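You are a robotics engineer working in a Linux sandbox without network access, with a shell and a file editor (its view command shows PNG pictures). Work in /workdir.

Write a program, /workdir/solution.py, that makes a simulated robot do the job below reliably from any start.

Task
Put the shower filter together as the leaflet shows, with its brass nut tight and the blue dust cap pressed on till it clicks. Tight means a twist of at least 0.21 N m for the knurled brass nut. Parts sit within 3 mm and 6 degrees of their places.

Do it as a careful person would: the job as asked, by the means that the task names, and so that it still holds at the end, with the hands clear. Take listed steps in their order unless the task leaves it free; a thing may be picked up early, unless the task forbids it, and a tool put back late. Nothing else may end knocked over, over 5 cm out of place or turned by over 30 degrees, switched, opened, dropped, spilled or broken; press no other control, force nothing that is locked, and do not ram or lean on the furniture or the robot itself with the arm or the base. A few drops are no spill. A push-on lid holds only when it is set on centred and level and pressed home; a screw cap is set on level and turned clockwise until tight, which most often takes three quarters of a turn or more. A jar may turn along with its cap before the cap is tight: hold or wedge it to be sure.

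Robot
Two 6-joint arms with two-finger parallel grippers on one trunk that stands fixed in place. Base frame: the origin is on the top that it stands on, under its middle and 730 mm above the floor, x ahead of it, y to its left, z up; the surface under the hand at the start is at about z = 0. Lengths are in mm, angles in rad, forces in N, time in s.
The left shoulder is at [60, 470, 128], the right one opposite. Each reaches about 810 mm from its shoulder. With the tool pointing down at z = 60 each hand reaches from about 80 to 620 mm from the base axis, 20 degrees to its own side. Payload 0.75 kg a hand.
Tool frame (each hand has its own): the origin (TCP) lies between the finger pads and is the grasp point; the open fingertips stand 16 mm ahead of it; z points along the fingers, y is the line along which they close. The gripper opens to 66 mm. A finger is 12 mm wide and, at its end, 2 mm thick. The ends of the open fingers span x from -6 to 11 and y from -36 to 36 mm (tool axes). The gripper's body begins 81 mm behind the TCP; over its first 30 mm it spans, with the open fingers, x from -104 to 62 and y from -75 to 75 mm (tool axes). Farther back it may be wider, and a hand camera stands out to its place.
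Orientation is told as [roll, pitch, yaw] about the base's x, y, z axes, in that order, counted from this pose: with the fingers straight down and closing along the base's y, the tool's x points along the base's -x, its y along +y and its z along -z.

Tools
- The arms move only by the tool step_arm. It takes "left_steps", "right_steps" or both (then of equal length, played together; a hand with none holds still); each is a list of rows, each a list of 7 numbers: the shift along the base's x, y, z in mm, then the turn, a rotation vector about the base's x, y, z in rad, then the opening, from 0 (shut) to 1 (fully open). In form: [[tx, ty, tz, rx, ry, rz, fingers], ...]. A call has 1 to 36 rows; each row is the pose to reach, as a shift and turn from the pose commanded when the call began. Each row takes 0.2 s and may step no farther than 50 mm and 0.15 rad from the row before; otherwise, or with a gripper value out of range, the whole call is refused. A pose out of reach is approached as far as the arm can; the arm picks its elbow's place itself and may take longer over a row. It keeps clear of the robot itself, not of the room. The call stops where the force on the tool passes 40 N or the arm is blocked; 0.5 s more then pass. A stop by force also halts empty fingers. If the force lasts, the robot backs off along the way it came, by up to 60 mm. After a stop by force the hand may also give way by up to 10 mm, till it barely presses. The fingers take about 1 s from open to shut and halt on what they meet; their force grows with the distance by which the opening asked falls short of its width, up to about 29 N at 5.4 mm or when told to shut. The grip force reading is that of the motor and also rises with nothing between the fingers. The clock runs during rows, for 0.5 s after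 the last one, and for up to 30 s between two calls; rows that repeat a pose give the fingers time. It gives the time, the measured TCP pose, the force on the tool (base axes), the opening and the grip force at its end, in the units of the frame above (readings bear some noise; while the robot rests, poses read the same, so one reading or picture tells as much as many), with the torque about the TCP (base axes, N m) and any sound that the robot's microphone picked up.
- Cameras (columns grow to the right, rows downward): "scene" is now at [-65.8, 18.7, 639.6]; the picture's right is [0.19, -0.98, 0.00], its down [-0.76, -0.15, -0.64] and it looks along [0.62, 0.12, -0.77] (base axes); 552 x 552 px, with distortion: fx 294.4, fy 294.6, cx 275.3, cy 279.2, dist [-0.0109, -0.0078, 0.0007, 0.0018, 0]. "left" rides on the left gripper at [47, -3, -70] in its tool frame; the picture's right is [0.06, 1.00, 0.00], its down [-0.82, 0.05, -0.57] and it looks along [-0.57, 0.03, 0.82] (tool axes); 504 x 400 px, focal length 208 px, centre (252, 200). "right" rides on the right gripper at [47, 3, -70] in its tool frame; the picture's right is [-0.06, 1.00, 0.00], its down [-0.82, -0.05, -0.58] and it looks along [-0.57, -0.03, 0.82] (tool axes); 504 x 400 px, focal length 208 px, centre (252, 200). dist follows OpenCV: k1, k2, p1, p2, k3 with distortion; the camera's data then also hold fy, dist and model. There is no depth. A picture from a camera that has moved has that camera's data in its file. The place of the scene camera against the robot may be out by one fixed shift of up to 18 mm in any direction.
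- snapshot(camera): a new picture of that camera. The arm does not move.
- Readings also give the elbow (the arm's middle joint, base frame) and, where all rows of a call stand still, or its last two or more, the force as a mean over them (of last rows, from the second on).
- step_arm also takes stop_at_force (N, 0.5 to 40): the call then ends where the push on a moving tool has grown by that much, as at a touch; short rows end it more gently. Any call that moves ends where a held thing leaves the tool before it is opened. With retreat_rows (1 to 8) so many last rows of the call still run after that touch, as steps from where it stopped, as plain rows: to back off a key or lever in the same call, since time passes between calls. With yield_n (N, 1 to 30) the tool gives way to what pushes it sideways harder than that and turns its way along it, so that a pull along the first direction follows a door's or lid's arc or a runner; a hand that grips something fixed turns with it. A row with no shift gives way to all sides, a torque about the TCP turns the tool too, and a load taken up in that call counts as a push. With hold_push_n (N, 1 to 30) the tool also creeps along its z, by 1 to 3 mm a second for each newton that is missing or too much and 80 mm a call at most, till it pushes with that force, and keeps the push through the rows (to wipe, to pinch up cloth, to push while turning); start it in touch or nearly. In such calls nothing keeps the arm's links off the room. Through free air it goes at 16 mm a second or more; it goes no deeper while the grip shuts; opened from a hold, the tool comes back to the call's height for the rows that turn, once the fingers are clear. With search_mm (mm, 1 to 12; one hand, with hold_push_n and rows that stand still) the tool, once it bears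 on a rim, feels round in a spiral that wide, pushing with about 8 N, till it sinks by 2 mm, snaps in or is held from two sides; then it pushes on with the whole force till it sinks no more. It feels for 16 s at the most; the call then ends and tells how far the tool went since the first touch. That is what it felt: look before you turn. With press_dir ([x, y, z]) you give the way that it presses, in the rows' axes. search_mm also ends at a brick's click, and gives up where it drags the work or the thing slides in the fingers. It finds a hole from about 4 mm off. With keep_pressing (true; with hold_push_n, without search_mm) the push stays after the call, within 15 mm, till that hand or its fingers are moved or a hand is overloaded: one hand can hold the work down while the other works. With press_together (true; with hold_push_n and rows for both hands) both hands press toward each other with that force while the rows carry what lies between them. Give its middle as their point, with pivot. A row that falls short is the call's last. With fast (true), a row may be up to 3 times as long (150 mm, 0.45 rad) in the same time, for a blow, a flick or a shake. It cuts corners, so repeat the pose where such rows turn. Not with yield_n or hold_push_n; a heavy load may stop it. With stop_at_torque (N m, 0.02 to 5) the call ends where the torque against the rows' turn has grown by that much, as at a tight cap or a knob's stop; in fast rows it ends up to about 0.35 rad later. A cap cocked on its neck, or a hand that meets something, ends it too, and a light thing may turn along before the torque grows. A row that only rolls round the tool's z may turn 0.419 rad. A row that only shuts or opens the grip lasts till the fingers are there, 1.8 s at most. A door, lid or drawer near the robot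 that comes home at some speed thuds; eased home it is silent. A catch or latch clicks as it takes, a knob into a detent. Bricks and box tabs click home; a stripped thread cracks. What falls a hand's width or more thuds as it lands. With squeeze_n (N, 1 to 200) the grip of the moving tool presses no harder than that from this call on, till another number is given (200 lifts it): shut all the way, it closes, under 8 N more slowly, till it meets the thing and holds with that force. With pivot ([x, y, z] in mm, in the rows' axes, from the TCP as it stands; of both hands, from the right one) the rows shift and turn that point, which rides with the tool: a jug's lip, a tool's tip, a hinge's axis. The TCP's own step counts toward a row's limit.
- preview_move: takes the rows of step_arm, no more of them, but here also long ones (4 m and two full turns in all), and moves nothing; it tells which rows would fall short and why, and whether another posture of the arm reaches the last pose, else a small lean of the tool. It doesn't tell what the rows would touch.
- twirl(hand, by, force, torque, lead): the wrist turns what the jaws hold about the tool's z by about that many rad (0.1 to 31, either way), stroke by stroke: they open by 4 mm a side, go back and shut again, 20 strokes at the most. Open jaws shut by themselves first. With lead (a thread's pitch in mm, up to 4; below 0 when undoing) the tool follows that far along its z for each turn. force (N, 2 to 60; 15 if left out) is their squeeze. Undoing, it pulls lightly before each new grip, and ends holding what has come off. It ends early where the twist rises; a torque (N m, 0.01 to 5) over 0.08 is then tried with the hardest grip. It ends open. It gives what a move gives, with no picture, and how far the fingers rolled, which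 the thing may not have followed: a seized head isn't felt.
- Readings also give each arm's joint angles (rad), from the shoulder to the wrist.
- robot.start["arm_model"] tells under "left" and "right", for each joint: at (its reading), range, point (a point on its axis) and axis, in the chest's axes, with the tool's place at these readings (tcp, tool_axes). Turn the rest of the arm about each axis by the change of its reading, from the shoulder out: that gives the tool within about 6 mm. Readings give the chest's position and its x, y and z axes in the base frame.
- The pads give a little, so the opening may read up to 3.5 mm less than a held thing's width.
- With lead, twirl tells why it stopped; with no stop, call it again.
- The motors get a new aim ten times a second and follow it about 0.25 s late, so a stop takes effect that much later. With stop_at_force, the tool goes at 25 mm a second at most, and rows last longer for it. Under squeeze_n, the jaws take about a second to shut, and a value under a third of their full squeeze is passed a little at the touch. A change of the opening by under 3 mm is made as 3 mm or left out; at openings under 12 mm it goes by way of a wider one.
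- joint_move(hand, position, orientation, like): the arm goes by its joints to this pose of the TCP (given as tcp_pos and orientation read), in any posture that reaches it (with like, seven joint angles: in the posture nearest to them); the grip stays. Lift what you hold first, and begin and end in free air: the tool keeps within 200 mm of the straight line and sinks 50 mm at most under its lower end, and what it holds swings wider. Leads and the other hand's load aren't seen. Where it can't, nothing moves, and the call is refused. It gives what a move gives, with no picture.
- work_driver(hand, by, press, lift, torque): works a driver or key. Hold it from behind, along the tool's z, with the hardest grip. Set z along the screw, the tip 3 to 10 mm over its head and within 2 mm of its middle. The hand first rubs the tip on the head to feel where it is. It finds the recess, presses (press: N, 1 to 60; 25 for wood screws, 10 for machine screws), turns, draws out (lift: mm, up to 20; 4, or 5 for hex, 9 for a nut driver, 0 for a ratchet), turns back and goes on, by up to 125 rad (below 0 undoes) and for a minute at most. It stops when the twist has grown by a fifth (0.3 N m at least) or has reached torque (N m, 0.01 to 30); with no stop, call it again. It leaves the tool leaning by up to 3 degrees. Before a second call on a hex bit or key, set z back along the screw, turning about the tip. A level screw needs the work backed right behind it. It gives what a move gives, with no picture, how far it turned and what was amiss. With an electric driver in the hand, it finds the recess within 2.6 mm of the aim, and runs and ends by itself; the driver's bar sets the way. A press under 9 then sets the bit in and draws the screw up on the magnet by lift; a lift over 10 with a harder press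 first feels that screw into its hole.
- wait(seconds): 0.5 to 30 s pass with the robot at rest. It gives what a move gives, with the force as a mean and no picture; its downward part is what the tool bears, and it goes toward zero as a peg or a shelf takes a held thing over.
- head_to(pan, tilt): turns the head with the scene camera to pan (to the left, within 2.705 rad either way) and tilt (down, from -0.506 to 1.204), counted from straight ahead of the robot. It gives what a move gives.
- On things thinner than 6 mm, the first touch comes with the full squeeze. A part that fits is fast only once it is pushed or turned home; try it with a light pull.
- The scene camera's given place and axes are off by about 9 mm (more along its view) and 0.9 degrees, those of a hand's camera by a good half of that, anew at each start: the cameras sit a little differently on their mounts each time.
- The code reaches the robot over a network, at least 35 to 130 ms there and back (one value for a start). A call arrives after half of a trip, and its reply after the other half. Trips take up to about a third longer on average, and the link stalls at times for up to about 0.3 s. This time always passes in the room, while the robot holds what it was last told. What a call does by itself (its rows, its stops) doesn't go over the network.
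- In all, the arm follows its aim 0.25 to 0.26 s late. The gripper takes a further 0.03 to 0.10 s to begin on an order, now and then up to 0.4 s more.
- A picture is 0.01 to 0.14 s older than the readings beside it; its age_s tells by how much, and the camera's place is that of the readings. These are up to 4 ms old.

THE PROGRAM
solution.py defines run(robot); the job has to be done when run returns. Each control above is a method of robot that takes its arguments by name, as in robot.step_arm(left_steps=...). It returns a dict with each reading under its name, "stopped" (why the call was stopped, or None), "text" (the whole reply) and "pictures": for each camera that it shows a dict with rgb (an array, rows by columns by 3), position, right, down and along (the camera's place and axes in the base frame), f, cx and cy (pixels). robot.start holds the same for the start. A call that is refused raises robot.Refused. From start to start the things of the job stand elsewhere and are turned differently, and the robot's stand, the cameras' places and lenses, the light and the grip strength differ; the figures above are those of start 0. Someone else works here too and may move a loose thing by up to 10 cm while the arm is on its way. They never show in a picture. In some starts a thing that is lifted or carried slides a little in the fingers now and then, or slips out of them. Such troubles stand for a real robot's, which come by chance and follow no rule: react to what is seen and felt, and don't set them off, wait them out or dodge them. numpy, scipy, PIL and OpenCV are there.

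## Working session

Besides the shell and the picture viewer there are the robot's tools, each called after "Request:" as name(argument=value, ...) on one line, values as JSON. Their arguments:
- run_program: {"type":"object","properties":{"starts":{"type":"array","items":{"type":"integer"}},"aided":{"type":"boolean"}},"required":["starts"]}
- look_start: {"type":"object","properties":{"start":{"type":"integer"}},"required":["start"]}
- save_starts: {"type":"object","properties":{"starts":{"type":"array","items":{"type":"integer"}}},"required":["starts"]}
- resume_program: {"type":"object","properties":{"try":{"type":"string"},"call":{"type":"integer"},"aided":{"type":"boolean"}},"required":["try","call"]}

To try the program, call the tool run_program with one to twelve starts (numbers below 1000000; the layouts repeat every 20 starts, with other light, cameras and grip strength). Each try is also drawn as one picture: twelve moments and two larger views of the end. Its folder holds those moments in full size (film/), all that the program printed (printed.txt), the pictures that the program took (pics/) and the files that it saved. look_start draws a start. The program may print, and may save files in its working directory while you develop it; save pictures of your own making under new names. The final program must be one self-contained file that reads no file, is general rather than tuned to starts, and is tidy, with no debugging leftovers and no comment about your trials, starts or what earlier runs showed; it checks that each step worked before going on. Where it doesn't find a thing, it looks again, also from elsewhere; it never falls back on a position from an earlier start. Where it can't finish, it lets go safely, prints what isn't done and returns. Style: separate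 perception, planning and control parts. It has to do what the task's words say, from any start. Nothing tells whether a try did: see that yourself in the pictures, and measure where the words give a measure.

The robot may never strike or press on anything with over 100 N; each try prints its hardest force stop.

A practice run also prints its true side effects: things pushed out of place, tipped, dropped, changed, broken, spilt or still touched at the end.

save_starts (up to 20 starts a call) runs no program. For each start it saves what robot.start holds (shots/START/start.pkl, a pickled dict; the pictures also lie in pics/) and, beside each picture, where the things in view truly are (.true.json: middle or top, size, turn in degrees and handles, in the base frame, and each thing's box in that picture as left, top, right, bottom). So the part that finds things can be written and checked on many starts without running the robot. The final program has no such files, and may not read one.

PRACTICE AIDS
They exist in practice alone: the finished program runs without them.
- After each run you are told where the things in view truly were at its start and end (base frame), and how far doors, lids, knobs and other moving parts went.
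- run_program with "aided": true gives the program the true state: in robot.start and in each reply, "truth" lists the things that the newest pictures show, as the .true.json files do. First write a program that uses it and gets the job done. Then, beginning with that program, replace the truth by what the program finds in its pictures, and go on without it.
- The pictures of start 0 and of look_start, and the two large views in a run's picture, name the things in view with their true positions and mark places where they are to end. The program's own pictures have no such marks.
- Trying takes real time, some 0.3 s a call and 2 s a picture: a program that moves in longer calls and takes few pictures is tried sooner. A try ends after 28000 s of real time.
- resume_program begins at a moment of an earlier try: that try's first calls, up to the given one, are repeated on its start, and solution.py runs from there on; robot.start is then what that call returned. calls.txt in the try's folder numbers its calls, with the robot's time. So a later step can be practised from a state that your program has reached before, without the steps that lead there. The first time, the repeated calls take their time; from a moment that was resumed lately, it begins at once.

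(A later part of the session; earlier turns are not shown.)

```bash
cd /workdir; cat src/c_*.py; sed -n 1,330p src/d_*.py
```

```text
# ----------------------------------------------------------------------------------------
# Model of the robot
# ----------------------------------------------------------------------------------------

SIDES = ("left", "right")
TOOL_DOWN = turned(Y, np.pi)
FULL_GAP = 66.0

UPPER_ARM = np.array([59.5, 0.0, 300.0])
FOREARM, WRIST_TO_TCP = 300.0, 199.7
JOINT_AXES = np.array([Z, Y, Y, Z, Y, Z])
LINKS = pose_of([0 * Z, 0 * Z, UPPER_ARM, 0 * Z, FOREARM * Z, 0 * Z, WRIST_TO_TCP * Z])
JOINT_LOW = np.array([-2.6, -1.5, 0.42, -2.6, 0.25, -2.9])
JOINT_HIGH = np.array([2.6, 1.15, 2.9, 2.6, 2.1, 2.9])


def link_poses(joints):
    """Poses of the six joints and of the tool, seen from the shoulder."""
    pose, poses = np.eye(4), []
    for index, axis in enumerate(JOINT_AXES):
        pose = pose @ LINKS[index] @ turned(axis, joints[..., index])
        poses.append(pose)
    return poses + [pose @ LINKS[-1]]


def joint_motions(joints):
    """The tool's pose, and the motion that each joint gives it, about the shoulder (6 x 6)."""
    *links, tool = link_poses(joints)
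    columns = [adjoint(link)[:, 3:] @ axis for link, axis in zip(links, JOINT_AXES)]
    return tool, np.array(columns).T


def joints_for(tool):
    """Joint angles, elbow up, for tool pose(s) seen from the shoulder; a stretched arm if out of reach."""
    wrist = tool[..., :3, 3] - WRIST_TO_TCP * tool[..., :3, 2]
    span, upper = length(wrist), length(UPPER_ARM)
    crook = np.arctan2(UPPER_ARM[0], UPPER_ARM[2])
    bend = np.arccos(np.clip((span ** 2 - upper ** 2 - FOREARM ** 2) / (2 * upper * FOREARM), -1, 1))
    swing = np.arctan2(wrist[..., 1], wrist[..., 0])
    lean = (np.arctan2(length(wrist[..., :2]), wrist[..., 2]) - crook
            - np.arctan2(FOREARM * np.sin(bend), upper + FOREARM * np.cos(bend)))
    elbow = bend + crook
    hand = turned(Y, -lean - elbow) @ turned(Z, -swing) @ tool
    return np.stack([swing, lean, elbow, np.arctan2(hand[..., 1, 2], hand[..., 0, 2]),
                     np.arccos(np.clip(hand[..., 2, 2], -1, 1)),
                     np.arctan2(hand[..., 2, 1], -hand[..., 2, 0])], -1)


def joint_room(joints):
    """Distance to the nearest joint limit or singular posture; negative outside."""
    return np.minimum(joints - JOINT_LOW, JOINT_HIGH - joints).min(-1)


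def dipped(joints, depth):
    """The joint angles once the shoulder alone has lowered the tool by that much."""
    return joints + np.eye(6)[1] * depth / length(link_poses(joints)[-1][:2, 3])


def shoulder_pose(start, side):
    return pose_of(np.add(start["chest position"], start["arm_model"][side]["point"][1]))


def read_tool(reading, side):
    turn = Rotation.from_euler("xyz", reading[side + "_orientation"]).as_rotvec()
    return pose_of(reading[side + "_tcp_pos"], turn) @ TOOL_DOWN


def read_camera(picture):
    pose = pose_of(picture["position"])
    axes = np.column_stack([picture["right"], picture["down"], picture["along"]])
    pose[:3, :3] = Rotation.from_matrix(axes).as_matrix()
    return pose


class Fingers:
    """The two fingers at one opening, as a shape that the hand's camera can be set by."""
    colour, middle, mark, error = "black", np.eye(4), None, np.array([0.2, 0.2, 0.2, 0.001, 0.001, 0.001])
    EDGES = np.array([[(6.2, -0.2, 14.8), (1.1, -0.2, 14.9)],
                      [(-0.6, 0.0, 14.3), (-22.0, 6.0, -43.2)],
                      [(11.4, 8.5, 3.0), (17.1, 21.5, -25.9)]])
    CORNERS = np.array([(8, -0.2, 15), (-0.6, -0.3, 17), (11, 7.6, 5), (18.2, 24, -31.4), (-26, 7, -54),
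                        (26, 30, -50), (-26, 40, -54)])

    def __init__(self, gap):
        def both(points):
            return [(points + gap / 2 * Y) * [1, sign, 1] for sign in (1, -1)]
        self.lines, self.corners = np.concatenate(both(self.EDGES)), both(self.CORNERS)
        rim = np.concatenate([np.linspace(*edge, 10) for edge in self.EDGES[1:]])
        inward = 3 * unit(self.EDGES[1:].mean((0, 1)) - rim)
        self.inner, self.outer = np.concatenate(both(rim + inward)), np.concatenate(both(rim - inward))

    def edges(self, eye, pixel):
        return tuple(map(np.concatenate, zip(*(sample_line(*line, 4 * pixel) for line in self.lines))))

    def surround(self, eye):
        return self.outer


def box_corners(*ranges):
    return np.array(list(itertools.product(*ranges)), float)


def rod_corners(radius, low, high):
    ring = radius * heading(np.arange(8) * np.pi / 4)
    return np.concatenate([ring + low * Z, ring + high * Z])


# Rough hulls of an arm, each with the index of the link that carries it (None: the shoulder).
ARM_HULLS = [(None, rod_corners(105, -128, -105)), (None, rod_corners(68, -128, 30)),
             (1, box_corners((-25, 25), (-45, 45), (0, 320))), (1, box_corners((0, 85), (-45, 45), (270, 330))),
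             (2, box_corners((-28, 28), (-40, 40), (0, 320)))]
HAND_HULLS = [(6, box_corners((-28, 28), (-76, 76), (-108, -50))), (6, box_corners((-108, 0), (-26, 26), (-138, -92))),
              (6, box_corners((25, 66), (-18, 18), (-92, -56))), (6, box_corners((-42, 42), (-42, 42), (-215, -100)))]
HEAD_POST = Solid(48, 0, 650)


def other_side(side):
    return SIDES[side == SIDES[0]]


# ----------------------------------------------------------------------------------------
# Perception
# ----------------------------------------------------------------------------------------

class View:
    """One picture, freed of distortion, with maps of its edges and colours."""

    DIRECTIONS = 8

    def __init__(self, picture):
        self.rgb, self.focal = picture["rgb"], picture["f"]
        self.centre = np.array([picture["cx"], picture["cy"]]) - 0.5
        if "dist" in picture:
            lens = np.array([[self.focal, 0, self.centre[0]], [0, picture["fy"], self.centre[1]], [0, 0, 1]])
            square = lens.copy()
            square[1, 1] = self.focal
            self.rgb = cv2.undistort(self.rgb, lens, np.array(picture["dist"]), None, square)
        self.smooth = cv2.GaussianBlur(self.rgb.astype(np.float32), (0, 0), 0.6)
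        self.size = np.array(self.rgb.shape[1::-1])
        self.free = np.full(self.rgb.shape[:2], -np.inf, np.float32)    # how far each pixel sees past the robot
        self.free[4:-4, 4:-4] = np.inf
        self.densities, self.likeness = {}, {}

    def project(self, points):
        """Pixels of points given in the camera's frame; far outside for those behind it."""
        return points[..., :2] * (self.focal / np.maximum(points[..., 2:], 1e-3)) + self.centre

    def read(self, image, points, *layer):
        pixels = np.rint(np.clip(self.project(points), 0, self.size - 1)).astype(int)
        return image[(*layer, pixels[..., 1], pixels[..., 0])]

    def shows(self, points):
        return self.read(self.free, points) > points[..., 2]

    def cover(self, corners, margin=4):
        """Leaves out what the hull of these corners hides."""
        points = np.linspace(corners[:, None], corners[None], 8).reshape(-1, 3)
        points = points[points[:, 2] > 8]
        if len(points):
            hull = cv2.convexHull(np.rint(self.project(points)).astype(np.int32))
            mask = cv2.fillConvexPoly(np.zeros(self.free.shape, np.uint8), hull, 1)
            mask = cv2.polylines(mask, [hull], True, 1, 2 * margin + 1) > 0
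            self.free[mask] = np.minimum(self.free[mask], points[:, 2].min())

    def uncover(self):
        self.free[self.free > 0] = np.inf

    def table_colour(self, points):
        """Colour of the wood among these points of the table, or None if too little shows."""
        colours = np.log(self.read(self.smooth, points[self.shows(points)]) + 6)
        wood = colours[colours[:, 0] - colours[:, 2] > 0.3]
        return np.median(wood, axis=0) if len(wood) > 40 else None

    def develop(self, table):
        """Works out the maps, with the table's colour as the measure of light and cast."""
        red, green, blue = np.moveaxis(np.log(self.smooth + 6) - table.astype(np.float32), -1, 0)
        self.tones = np.stack([(red + green + blue) / 3, red - green, green - blue], -1)
        self.levels = self.smooth * np.float32(100 / np.exp(table.mean()))
        soft = cv2.GaussianBlur(self.levels, (0, 0), 0.7)
        across, down = (cv2.Sobel(soft, cv2.CV_32F, *order, scale=1 / 8) for order in ((1, 0), (0, 1)))
        xx, xy, yy = ((a * b).sum(-1) for a, b in ((across, across), (across, down), (down, down)))
        normals = heading(np.arange(self.DIRECTIONS) * np.pi / self.DIRECTIONS).astype(np.float32)
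        steep = np.sqrt([abs(c * c * xx + 2 * c * s * xy + s * s * yy) for c, s, _ in normals])
        self.edge = (steep - np.roll(steep, self.DIRECTIONS // 2, 0)) / (steep.max(0) + 5) * (self.free > 0)

    def density(self, colour):
        if colour not in self.densities:
            self.densities[colour] = sum(
                np.exp(-0.5 * (((self.tones - np.float32(mean)) / np.float32(spread)) ** 2).sum(-1))
                / np.float32(np.prod(spread)) for mean, spread in COLOURS[colour])
        return self.densities[colour]

    def like(self, colour, points):
        """For each point, the chance that it shows, and in that colour rather than a rival."""
        if colour not in self.likeness:
            own, rest = self.density(colour), sum(map(self.density, RIVALS.get(colour, WOODS)))
            self.likeness[colour] = np.stack([own / (own + rest + 5), self.free], -1)
        chance, free = np.moveaxis(self.read(self.likeness[colour], points), -1, 0)
        return chance * (free > points[..., 2])

    def nearest_edges(self, pixels, normals, reach):
        """How far along each normal the most fitting edge lies, in pixels, and its strength."""
        steps = np.arange(-reach - 1, reach + 1.01, 0.5)
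        profile = 0
        for aside in (-1, 0, 1):
            at = (pixels + aside * normals[:, ::-1] * [1, -1])[:, None] + steps[:, None] * normals[:, None]
            profile = profile + cv2.remap(self.levels, at.astype(np.float32), None, cv2.INTER_CUBIC) / 3
        slope = length(profile[:, 2:] - profile[:, :-2])
        before, here, after, steps = slope[:, :-2], slope[:, 1:-1], slope[:, 2:], steps[2:-2]
        merit = ((here >= before) & (here >= after)) * np.sqrt(here) * np.exp(-1.4 * (steps / reach) ** 2)
        best = np.arange(len(pixels)), merit.argmax(1)
        bend = np.minimum(before[best] - 2 * here[best] + after[best], -1e-6)
        found = merit[best] > 0
        return steps[best[1]] + found * 0.25 * (before[best] - after[best]) / bend, found * here[best]


class Match:
    """One guess at a shape's pose, seen from the camera, and how well the picture bears it out."""

    def __init__(self, expected, covariance, unlikely=0.0, premise=None):
        self.expected, self.covariance, self.unlikely, self.premise = expected, covariance, unlikely, premise
        self.pose, self.spread = expected, 1.3 * np.linalg.cholesky(covariance)
        self.score = 0.0        # edges and colour together
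        self.colour = 0.0       # share of the shape that shows its colour
        self.support = 0.0      # share of its edges that lie on edges of the picture
        self.information = None

    def pin(self, middle, slack):
        """Confines the search to within slack of the line of sight to the shape's middle."""
        ray = unit(inverse(self.pose @ middle)[:3, 3])
        across = (np.eye(3) - np.outer(ray, ray)) @ adjoint(inverse(middle))[:3] / slack
        self.spread = np.linalg.cholesky(np.linalg.inv(np.linalg.inv(self.covariance) + across.T @ across))

    @property
    def surprise(self):
        """Distance from the expected pose, in sigmas."""
        motion = motion_between(self.expected, self.pose)
        return np.sqrt(motion @ np.linalg.solve(self.covariance, motion))

    @property
    def worth(self):
        return self.score + 0.5 * self.support - 0.01 * self.surprise ** 2 - self.unlikely


class Matcher:
    """Finds the pose of one shape in one picture.

    Others and riders, (pose, shape) each, may hide it; the riders' poses are in its own frame.
    """

    def __init__(self, view, shape, others=(), riders=()):
        self.view, self.shape, self.others, self.riders = view, shape, others, riders

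    def visible(self, points, pose):
        """Which of the shape's own points show when it has that pose."""
        points = place(pose, points)
        seen = self.view.shows(points)
        for where, shape in [*self.others, *((pose @ seat, shape) for seat, shape in self.riders)]:
            back = inverse(where)
            seen &= ~shape.hides(place(back, points), back[:3, 3], 1.0)
        return seen

    def edges(self, pose):
        pixel = length((pose @ self.shape.middle)[:3, 3]) / self.view.focal
        return self.shape.edges(inverse(pose)[:3, 3], pixel)

    def shares_in_view(self, pose):
        """The shares of the shape's edges and of its body that show."""
        edges = self.visible(self.edges(pose)[0], pose)
        return edges.sum() / max(len(edges), 1), self.visible(self.shape.inner, pose).mean()

    def outline(self, pose):
        """The edge points that show at this pose, and their normals in the picture."""
        points, directions = self.edges(pose)
        seen = self.visible(points, pose)
        points, directions = points[seen], directions[seen]
        run = self.view.project(place(pose, points + 0.01 * directions)) - self.view.project(place(pose, points))
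        return points, unit(run[:, ::-1] * [1, -1])

    def colour_scores(self, poses, inner, outer):
        inside, outside = (self.view.like(self.shape.colour, place(poses, cloud)).sum(-1) / max(len(cloud), 8)
                           for cloud in (inner, outer))
        return inside, inside - outside

    def end_score(self, pose, tries):
        """Marks down the poses at which the end in view looks like the other end."""
        mark, eye = self.shape.mark, inverse(pose @ self.shape.middle)[:3, 3]
        ring, face = heading(np.arange(12) * np.pi / 6), (eye[2] > 0) * self.shape.height * Z
        first, second = (self.view.read(self.view.tones, place(tries, radius * ring + face)) for radius in mark.radii)
        excess = np.median(length(first - second), axis=-1) / mark.contrast - 1
        facing_mark = np.clip(2.5 * unit(eye)[2], -1, 1) * (1 if mark.on_top else -1)
        return -0.3 * np.clip(-1.5 * facing_mark * excess, 0, abs(facing_mark))

    def rate(self, match, tries):
        """Moves the match to the best of the tried poses, all of them close to it."""
        pose = match.pose
        points, normals = self.outline(pose)
        layer = np.rint(np.arctan2(normals[:, 1], normals[:, 0]) / np.pi * View.DIRECTIONS).astype(int)
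        thin = slice(None, None, len(points) // 120 + 1)
        edges = self.view.read(self.view.edge, place(tries, points[thin]), layer[thin] % View.DIRECTIONS)
        clouds = self.shape.inner, self.shape.surround(inverse(pose)[:3, 3])
        inside, contrast = self.colour_scores(tries, *(cloud[self.visible(cloud, pose)] for cloud in clouds))
        scores = edges.sum(-1) / max(edges.shape[-1], 12) + 0.5 * contrast
        if self.shape.mark:
            scores += self.end_score(pose, tries)
        best = scores.argmax()
        match.pose, match.score, match.colour = tries[best], scores[best], inside[best]

    def refine(self, match):
        """Fits the edges to a fraction of a pixel, weighed against what was expected."""
        prior = np.linalg.inv(match.covariance)
        for reach in (3, 3, 2, 2, 2, 2):
            points, normals = self.outline(match.pose)
            if len(points) < 8:
                match.score = match.support = 0.0
                return
            seen = place(match.pose, points)
            pixels = self.view.project(seen)
            offsets, strength = self.view.nearest_edges(pixels, normals, reach)
            pull = np.c_[normals, -(normals * seen[:, :2]).sum(1) / seen[:, 2]] * self.view.focal / seen[:, 2:]
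            pull = pull @ match.pose[:3, :3]
            swelling = np.sign((normals * (pixels - pixels.mean(0))).sum(1))
            effect = np.c_[pull, np.cross(points, pull), swelling]
            weights = np.clip(strength / 8, 0, 1) ** 2 / (1 + (offsets / (0.25 * reach)) ** 2) ** 2
            weights *= min(1, 30 / len(points)) / 0.35 ** 2
            normal, moment = (effect.T * weights) @ effect, effect.T @ (weights * offsets)
            coupling = normal[:6, 6] / (normal[6, 6] + 1 / 0.25 ** 2)
            match.information = normal[:6, :6] - np.outer(coupling, normal[6, :6])
            moment = moment[:6] - coupling * moment[6] - prior @ motion_between(match.expected, match.pose)
            match.pose = match.pose @ moved(np.linalg.solve(match.information + prior, moment))
        match.support = np.mean(np.clip(strength / 5, 0, 1) * np.exp(-(offsets / 1.0) ** 2))
        self.rate(match, match.pose[None])

    def best(self, matches):
        """Searches at random round each match, ever narrower and dropping the worst, then refines."""
        matches = list(matches)
        for stage in range(6):
            count = 1200 if stage == 0 and len(matches) < 4 else 300
            for match in matches:
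                motions = RANDOM.normal(size=(count, 6)) @ match.spread.T * 0.6 ** stage
                motions[0] = 0
                self.rate(match, match.pose @ moved(motions))
            matches.sort(key=lambda match: -match.worth)
            del matches[max(4, len(matches) // 2):]
        for match in matches:
            self.refine(match)
        return max(matches, key=lambda match: match.worth)


class Seeker(Matcher):
    """A matcher for a thing that may lie anywhere. It marks down poses behind or inside other things."""

    def burial(self, pose):
        points = place(pose, self.shape.inner)
        hidden = self.view.shows(points) & ~self.visible(self.shape.inner, pose)
        inside = sum(shape.distance(place(inverse(where), points)) < -1 for where, shape in self.others)
        return hidden.mean() + 3 * np.mean(inside)

    def rate(self, match, tries):
        super().rate(match, tries)
        match.score -= self.burial(match.pose)


class Belief:
    """A tree of poses with one joint Gaussian over their errors: a Kalman filter.

    An entry is a pose in its parent's frame, or the offsets of an arm's six joints.
    """

    def __init__(self):
        self.covariance = np.zeros((0, 0))
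        self.slots, self.values, self.parents, self.joints = {}, {}, {}, {}

    def declare(self, key, value, sigma, parent=None, about=np.eye(4)):
        """Starts an entry anew; sigma is in its own axes, for turns about the given frame."""
        if key not in self.slots:
            self.slots[key] = slice(len(self.covariance), len(self.covariance) + 6)
            self.covariance = np.pad(self.covariance, (0, 6))
        self.values[key], self.parents[key] = value, parent
        self.forget(key, 0, sigma, about)

    def forget(self, key, kept, sigma, about=np.eye(4)):
        """Scales an entry's error by kept and adds a new, independent one."""
        slot, root = self.slots[key], adjoint(about) * sigma
        self.covariance[slot] *= kept
        self.covariance[:, slot] *= kept
        self.covariance[slot, slot] += root @ root.T

    def chain(self, key):
        """The entry's pose in the base frame, and how all the errors move it."""
        if key is None:
            return np.eye(4), np.zeros((6, len(self.covariance)))
        pose, effect = self.chain(self.parents[key])
        if key in self.joints:
            tool, motions = joint_motions(self.joints[key] + self.values[key])
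            effect[:, self.slots[key]] += adjoint(pose) @ motions
            return pose @ tool, effect
        pose = pose @ self.values[key]
        effect[:, self.slots[key]] += adjoint(pose)
        return pose, effect

    def pose(self, key):
        return self.chain(key)[0]

    def relative(self, observer, key, error):
        """The entry as the observer should see it: pose, effect of the errors, covariance."""
        (eye, eye_effect), (pose, effect) = self.chain(observer), self.chain(key)
        effect = adjoint(inverse(pose)) @ (effect - eye_effect)
        return inverse(eye) @ pose, effect, effect @ self.covariance @ effect.T + np.diag(error) ** 2

    def correct(self, observer, key, error, seen, information):
        """Takes in a fit that has already been weighed against the expected pose."""
        expected, effect, covariance = self.relative(observer, key, error)
        gain = self.covariance @ effect.T @ np.linalg.inv(covariance)
        change = gain @ motion_between(expected, seen)
        gained = covariance - np.linalg.inv(np.linalg.inv(covariance) + information)
        self.covariance -= gain @ gained @ gain.T
        self.covariance = (self.covariance + self.covariance.T) / 2
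        for entry, slot in self.slots.items():
            value = self.values[entry]
            self.values[entry] = value + change[slot] if entry in self.joints else value @ moved(change[slot])


PLAY = np.array([0.35, 0.35, 0.35, 0.0012, 0.0012, 0.0012])


def table_grid(step):
    """Places on the table where things may stand."""
    return box_corners(np.arange(20, 680, step), np.arange(-640, 641, step), [0])


FLAT = [30, 30, 0.3, 0.002, 0.002, 0.1]
PROPPED = [30, 30, 2, 0.07, 0.07, 0.2]
LOOSE = [30, 30, 3, 0.15, 0.15, 0.2]
JOLTED = [1.5, 1.5, 0, 0, 0, 0.03]
SHOVED = [7, 7, 0.3, 0.003, 0.003, 0.15]
GRIPPED = np.array([2, 1.2, 2, 0.04, 0.08, 0.04])
SLID = [4, 0.5, 4, 0.03, 0.25, 0.03]
THREADED = [0.5, 0.5, 4, 0.015, 0.015, 0]
COCKED = [2.5, 2.5, 3, 0.2, 0.2, 0]


def upright_poses(shape):
    """The shape standing on the origin: on its foot and, if that differs, on its head."""
    return [np.eye(4)] + [shape.upended] * (not shape.two_ended)


def lying_poses(shape):
```

```bash
cd /workdir; sed -n 330,700p src/d_*.py
```

```text
def lying_poses(shape):
    hinges = heading(np.arange(6 if shape.two_ended else 12) * np.pi / 6)
    return list(pose_of((shape.radius + 3) * Z, np.pi / 2 * hinges) @ inverse(shape.middle))


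def propped(shape, outside, outward):
    """The shape with one side on a board, its centre that far outside the board's edge."""
    tilts = np.linspace(np.arcsin(BOARD_HEIGHT / 2 / shape.radius), 0.7, 40)
    reached = BOARD_HEIGHT / np.tan(tilts) - shape.radius * np.cos(tilts) + shape.height / 2 * np.sin(tilts)
    tilt = tilts[np.argmin(abs(reached - outside) + 10 * tilts)]
    return pose_of(shape.radius * np.sin(tilt) * Z, tilt * np.cross(Z, outward))


def usual_poses(name):
    """Poses at the origin that between them cover the thing's look from afar."""
    shape = SHAPES[name]
    if name == LEAFLET:
        leaning = turned(Y, LEAFLET_LEAN - np.pi / 2) @ pose_of(shape.radius * X)
        return list(turned(Z, np.arange(-0.4, 0.41, 0.1)) @ leaning)
    if not shape.round:
        return list(turned(Z, np.arange(6) * np.pi / 12))
    return [pose_of(BOARD_HEIGHT / 2 * Z)] + lying_poses(shape) * (name == SLEEVE)


class World:
    """Where the arms, the cameras and the things truly are, as learnt from pictures."""

    def __init__(self, robot):
        self.robot, self.belief = robot, Belief()
        self.located = set()    # things whose place is known
        self.studied = set()    # of those, the ones that a hand's camera has made out in full
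        self.held = dict.fromkeys(SIDES)
        self.at_post = set()    # parts that were last let go on the post
        self.stack = []         # of those, the ones that were seen to sit there
        self.shoulders, self.gaps, self.table_colours = {}, {}, {}
        start, declare = robot.start, self.belief.declare
        for side in SIDES:
            self.shoulders[side] = shoulder_pose(start, side)
            mount = inverse(read_tool(start, side)) @ read_camera(start["pictures"][side])
            declare((side, "shoulder"), self.shoulders[side], [3, 3, 3, 0.006, 0.006, 0.004])
            declare((side, "joints"), np.zeros(6), [0.015, 0.01, 0.01, 0.04, 0.03, 0.04], (side, "shoulder"))
            declare((side, "tool"), np.eye(4), PLAY, (side, "joints"))
            declare(side, mount, [6, 6, 7, 0.01, 0.01, 0.01], (side, "tool"))
            self.belief.joints[side, "joints"] = joints_for(inverse(self.shoulders[side]) @ read_tool(start, side))
        declare("head", read_camera(start["pictures"]["scene"]), 0)
        declare("scene", np.eye(4), [12, 12, 14, 0.015, 0.015, 0.015], "head")
        self.note(start)

    # The arms

    def note(self, reading):
        """Takes in the arms' readings. An arm's play changes as it travels."""
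        for side in SIDES:
            joints, play = joints_for(inverse(self.shoulders[side]) @ read_tool(reading, side)), (side, "tool")
            kept = np.exp(-abs(joints - self.joints(side)).sum() / 0.6)
            self.belief.joints[side, "joints"], self.gaps[side] = joints, reading[side + "_finger_gap"]
            self.belief.values[play] = moved(kept * motion_between(np.eye(4), self.belief.values[play]))
            self.belief.forget(play, kept, PLAY * np.sqrt(1 - kept ** 2))

    def joints(self, side):
        return self.belief.joints[side, "joints"]

    def tool(self, side):
        return self.belief.pose((side, "tool"))

    def links_at(self, side, joints):
        """True poses of the links and the tool at these joint readings."""
        values = self.belief.values
        *links, tool = (values[side, "shoulder"] @ link for link in link_poses(joints + values[side, "joints"]))
        return [*links, tool @ values[side, "tool"]]

    def joints_at(self, side, tool):
        """Joint readings at which the tool truly has that pose."""
        values = self.belief.values
        flange = inverse(values[side, "shoulder"]) @ tool @ inverse(values[side, "tool"])
        return joints_for(flange) - values[side, "joints"]

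    # The things

    def pose(self, name):
        return self.belief.pose(name)

    def centre(self, name):
        return SHAPES[name].centre(self.pose(name))

    def neighbours(self, name):
        """The other located things, without those that ride on this one."""
        return self.located - {name, *(self.stack if name == BASE else ())}

    def on_post(self, frame, height):
        """The pose on the post's axis at that height, turned about it like the frame."""
        base = self.pose(BASE)
        way = (inverse(base) @ frame)[:2, 0]
        return base @ pose_of(height * Z, np.arctan2(way[1], way[0]) * Z)

    def from_post(self, name):
        """The middle of a part's underside, in the base's frame."""
        return (inverse(self.pose(BASE)) @ self.pose(name))[:3, 3]

    def nearest_step(self, point):
        """How far a point lies outside the nearest board or foot plate, and in what direction."""
        steps = [(np.inf, X)]
        for name in self.located & {BASE, *BOARDS}:
            pose = self.pose(name)
            local = place(inverse(pose), point)[0] * [1, 1, 0]
            beyond = abs(local) - SHAPES[name].radius
            outward = np.maximum(beyond, 0) if beyond.max() > 0 else 1.0 * (beyond == beyond[:2].max())
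            steps.append((length(outward) if beyond.max() > 0 else beyond.max(),
                          pose[:3, :3] @ unit(outward * np.sign(local))))
        return min(steps, key=lambda step: step[0])

    def put(self, name, pose, sigma, parent=None):
        """Takes the thing to be at that pose, riding on the parent, within sigma in the parent's axes."""
        pose = inverse(self.belief.pose(parent)) @ pose
        self.belief.declare(name, pose, sigma, parent, SHAPES[name].pivot(pose))
        self.located.add(name)

    def loosen(self, name, sigma):
        """Allows for the thing having moved by about sigma, in its parent's axes."""
        self.belief.forget(name, 1, sigma, SHAPES[name].pivot(self.belief.values[name]))

    def lose(self, name):
        self.located.discard(name)
        self.studied.discard(name)
        if name in self.stack:
            self.stack.remove(name)

    def sides_near(self, name):
        """The hands, an empty one first, and of two empty ones the one whose shoulder is nearer."""
        return sorted(SIDES, key=lambda side: (self.held[side] is not None,
                                               length(self.shoulders[side][:3, 3] - self.centre(name))))

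    # What the hands carry

    def holder(self, name):
        return next((side for side in SIDES if self.held[side] == name), None)

    def grip(self, name):
        """The pose of the tool that carries the part, in the part's frame."""
        return inverse(self.belief.values[name])

    def take(self, name, side, pose):
        self.put(name, pose, GRIPPED, (side, "tool"))
        self.held[side] = name
        self.at_post.discard(name)

    def release(self, side):
        """The part leaves the hand; where it comes to rest remains to be seen."""
        name, self.held[side] = self.held[side], None
        if length(self.from_post(name)[:2]) < 15:
            self.at_post.add(name)
        self.put(name, self.pose(name), LOOSE)
        self.lose(name)

    # Pictures

    def turn_head(self, pan, tilt):
        self.robot.head_to(pan=pan, tilt=tilt)
        self.belief.forget("scene", 1, [5, 5, 5, 0.004, 0.004, 0.004])

    def snapshot(self, camera):
        return Sight(self, camera, self.robot.snapshot(camera=camera)["pictures"][camera])


class Sight:
    """One picture set against the world, to find things in it and to correct the world by."""

    def __init__(self, world, camera, picture):
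        self.world, self.belief, self.camera, self.view = world, world.belief, camera, View(picture)
        if camera == "scene":
            self.belief.values["head"] = read_camera(picture)
        self.cover_robot()
        table, earlier = self.view.table_colour(self.bare_table()), world.table_colours.setdefault(camera, [])
        if table is not None:
            earlier.append(table)
        self.view.develop(np.median(earlier or [USUAL_TABLE], axis=0))

    def from_base(self):
        return inverse(self.belief.pose(self.camera))

    def cover_robot(self):
        world, from_base = self.world, self.from_base()
        for side in SIDES:
            links = world.links_at(side, world.joints(side))
            for link, corners in ARM_HULLS + HAND_HULLS * (side != self.camera):
                pose = world.shoulders[side] if link is None else links[link]
                self.view.cover(place(from_base @ pose, corners))
            for corners in Fingers(world.gaps[side]).corners:
                self.view.cover(place(from_base @ links[-1], corners))
        if self.camera == "scene":
            self.view.cover(place(from_base, rod_corners(HEAD_POST.radius, 0, 60)))

    def bare_table(self):
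        """Points of the table, in the camera's frame, that are near it and that no thing hides."""
        from_base = self.from_base()
        points = place(from_base, table_grid(12))
        points = points[length(points) < (1200 if self.camera == "scene" else 450)]
        for name in self.world.located:
            back = inverse(from_base @ self.world.pose(name))
            points = points[~SHAPES[name].hides(place(back, points), back[:3, 3], 10)]
        return points

    def matcher(self, name, kind=Matcher):
        from_base = self.from_base()
        others = [(from_base @ self.world.pose(other), SHAPES[other])
                  for other in self.world.neighbours(name) - set(BOARDS)]
        riders = [(self.belief.values[part], SHAPES[part]) for part in self.world.stack if name == BASE]
        return kind(self.view, SHAPES[name], others, riders)

    def expect(self, key, shape, *more):
        expected, _, covariance = self.belief.relative(self.camera, key, shape.error)
        return Match(expected, covariance, *more)

    def accept(self, key, shape, match):
        self.belief.correct(self.camera, key, shape.error, match.pose, match.information)

    def set_camera(self):
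        """Learns from the fingers' edges how the hand's camera sits on its mount."""
        key, fingers = (self.camera, "tool"), Fingers(self.world.gaps[self.camera])
        self.view.uncover()
        match = Matcher(self.view, fingers).best(self.expect(key, fingers) for _ in range(3))
        if match.support > 0.6:
            self.accept(key, fingers, match)

    def track(self, name, slack):
        """Looks for a located thing at its place or, less readily, within slack of it.

        Tells True if it is there, False if it is gone, and None if the picture doesn't say.
        """
        matcher, shape, pose = self.matcher(name), SHAPES[name], self.world.pose(name)
        edge_share, body_share = matcher.shares_in_view(self.from_base() @ pose)
        if edge_share < 0.3:
            return None
        matches = [self.expect(name, shape) for _ in range(2)]
        if slack is not None:
            root = adjoint(shape.pivot(self.belief.values[name])) * slack
            doubt = 0.05 + 14 / len(matcher.outline(matches[0].expected)[0])     # few edges fit by chance
            matches += [Match(matches[0].expected, matches[0].covariance + root @ root.T, doubt, slack)
                        for _ in range(3)]
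        match = matcher.best(matches)
        if match.support < (0.55 if match.colour > 0.25 else 0.7) or match.surprise > 5:
            return False if body_share > 0.6 and match.colour < 0.25 else None
        if match.premise is not None:
            self.world.loosen(name, match.premise)
        self.accept(name, shape, match)
        return True

    def candidates(self, name, seeker, near, reach):
        """The places, best first, where the picture shows the thing's colour in its size."""
        shape, from_base = SHAPES[name], self.from_base()
        spots = table_grid(np.clip(shape.radius / 4, 3, 12))
        if near is not None:
            spots = spots[length((spots - near)[:, :2]) < reach]
        spots = spots[Matcher(self.view, shape, seeker.others).visible(spots + shape.middle[:3, 3], from_base)]
        for other in self.world.neighbours(name):
            if (other in BOARDS) == (name in BOARDS):
                points = place(inverse(self.world.pose(other)), spots + (22 if other == BASE else 8) * Z)
                spots = spots[SHAPES[other].distance(points) > 0.4 * shape.radius]
        poses = np.concatenate([shifted(pose, spots) for pose in usual_poses(name)])
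        thin = slice(None, None, 2)
        _, scores = seeker.colour_scores(from_base @ poses, shape.inner[thin], shape.outer[thin])
        middles, found = shape.centre(poses), []
        while len(found) < 4 and len(scores) and scores.max() > 0.12:
            best = scores.argmax()
            plausible = seeker.burial(from_base @ poses[best]) < 0.5
            found += [poses[best]] * int(plausible)
            scores[length(middles - middles[best]) < (1.5 if plausible else 0.5) * shape.radius] = 0
        return found

    def in_line(self, pose, shape, point):
        """The pose shifted level until the shape's centre is on the line of sight to the point."""
        centre, ray = shape.centre(pose), point - self.belief.pose(self.camera)[:3, 3]
        return shifted(pose, point + ray * (centre[2] - point[2]) / ray[2] - centre)

    def rests(self, name, candidate):
        """How a thing at about that place may rest: (pose, sigma, how unlikely that is) each."""
        shape, spot = SHAPES[name], SHAPES[name].centre(candidate)
        if not shape.round:
            return [(candidate, FLAT, 0)]
        if self.camera == "scene":
            return [(self.in_line(pose, shape, spot), PROPPED, 0) for pose in usual_poses(name)]
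        outside, outward = self.world.nearest_step(spot)
        rests = [(pose, LOOSE, 0) for pose in lying_poses(shape)]
        for flipped, pose in enumerate(upright_poses(shape)):
            ways = [(pose, FLAT, 0.15 * (outside < shape.radius - 8)),
                    (shifted(pose, BOARD_HEIGHT * Z), FLAT, 0.15 * (outside > 8))]
            if -4 < outside < 1.3 * shape.radius + 6:
                ways += [(propped(shape, outside, outward) @ pose, PROPPED, 0.03)] * 2
            ways += [(pose_of(6 * Z, 0.3 * hinge) @ pose, LOOSE, 0.2) for hinge in heading(np.arange(5) * 0.4 * np.pi)]
            rests += [(pose, sigma, unlikely + 0.03 * flipped) for pose, sigma, unlikely in ways]
        return [(self.in_line(pose, shape, spot), *more) for pose, *more in rests]

    def find(self, name, near=None, reach=0.0):
        """Seeks the thing anew, anywhere or within reach of a place; tells whether it was found."""
        shape, seeker, matches = SHAPES[name], self.matcher(name, Seeker), []
        candidates = self.candidates(name, seeker, near, reach)
        if name in self.world.located and shape.round:
            candidates = candidates[:2] + [self.world.pose(name)]
        for candidate in candidates:
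            for pose, sigma, unlikely in self.rests(name, candidate):
                self.belief.declare("guess", pose, sigma, about=shape.pivot(pose))
                matches.append(self.expect("guess", shape, unlikely, (pose, sigma)))
                matches[-1].pin(shape.middle, np.clip(0.25 * shape.radius, 3, 10))
        if not matches:
            return False
        match = seeker.best(matches)
        if match.worth < 0.8 or match.colour < 0.25:
            return False
        pose, sigma = match.premise
        if shape.round and length(match.pose[:3, 3]) > 220:
            sigma = np.maximum(sigma, [0, 0, 4, 0.1, 0.1, 0])
        self.world.put(name, pose, sigma)
        match.expected, _, match.covariance = self.belief.relative(self.camera, name, shape.error)
        seeker.refine(match)
        self.accept(name, shape, match)
        if self.camera != "scene":
            self.world.studied.add(name)
        return True

    def find_on_post(self, name):
        """Seeks the part on the post, from its seat upward; tells whether it was found."""
        world = self.world
        world.lose(name)
        self.review()
        places = [(height, THREADED) for height in np.arange(SEATS[name], POST_HEIGHT, 12)]
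        for height, sigma in [*places, (POST_HEIGHT - 1, COCKED)]:
            world.put(name, world.pose(BASE) @ pose_of(height * Z), sigma, BASE)
            if self.track(name, None):
                world.studied.add(name)
                return True
        world.lose(name)
        return False

    def review(self, anew=None, slack=None):
        """Checks the things near the camera against the world; returns those that it made out.

        The thing named by anew is sought afresh; slack tells how far others may have moved.
        """
        world, seen = self.world, set()
        slack = {BASE: SHOVED, **dict.fromkeys(world.held.values(), SLID), **(slack or {})}
        for name in [name for name in SHAPES if name in {anew, *world.located} - {*world.stack[:-2]}]:
            shape, spot, pose = SHAPES[name], world.centre(name), self.from_base() @ world.pose(name)
            distance, found = length(shape.centre(pose)), None
            if name == anew:
                found = False
            elif name in world.studied or not shape.round:
                found = self.track(name, slack.get(name)) if distance < 400 or name == LEAFLET else None
            elif distance < 330 and self.matcher(name).shares_in_view(pose)[1] > 0.9:
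                found = False
            if found is False and name not in world.stack and not world.holder(name):
                found = self.find(name, spot, 130)
                if not found and name in SEATS:
                    world.lose(name)
            if found:
                seen.add(name)
                world.studied.add(name)
        return seen
```

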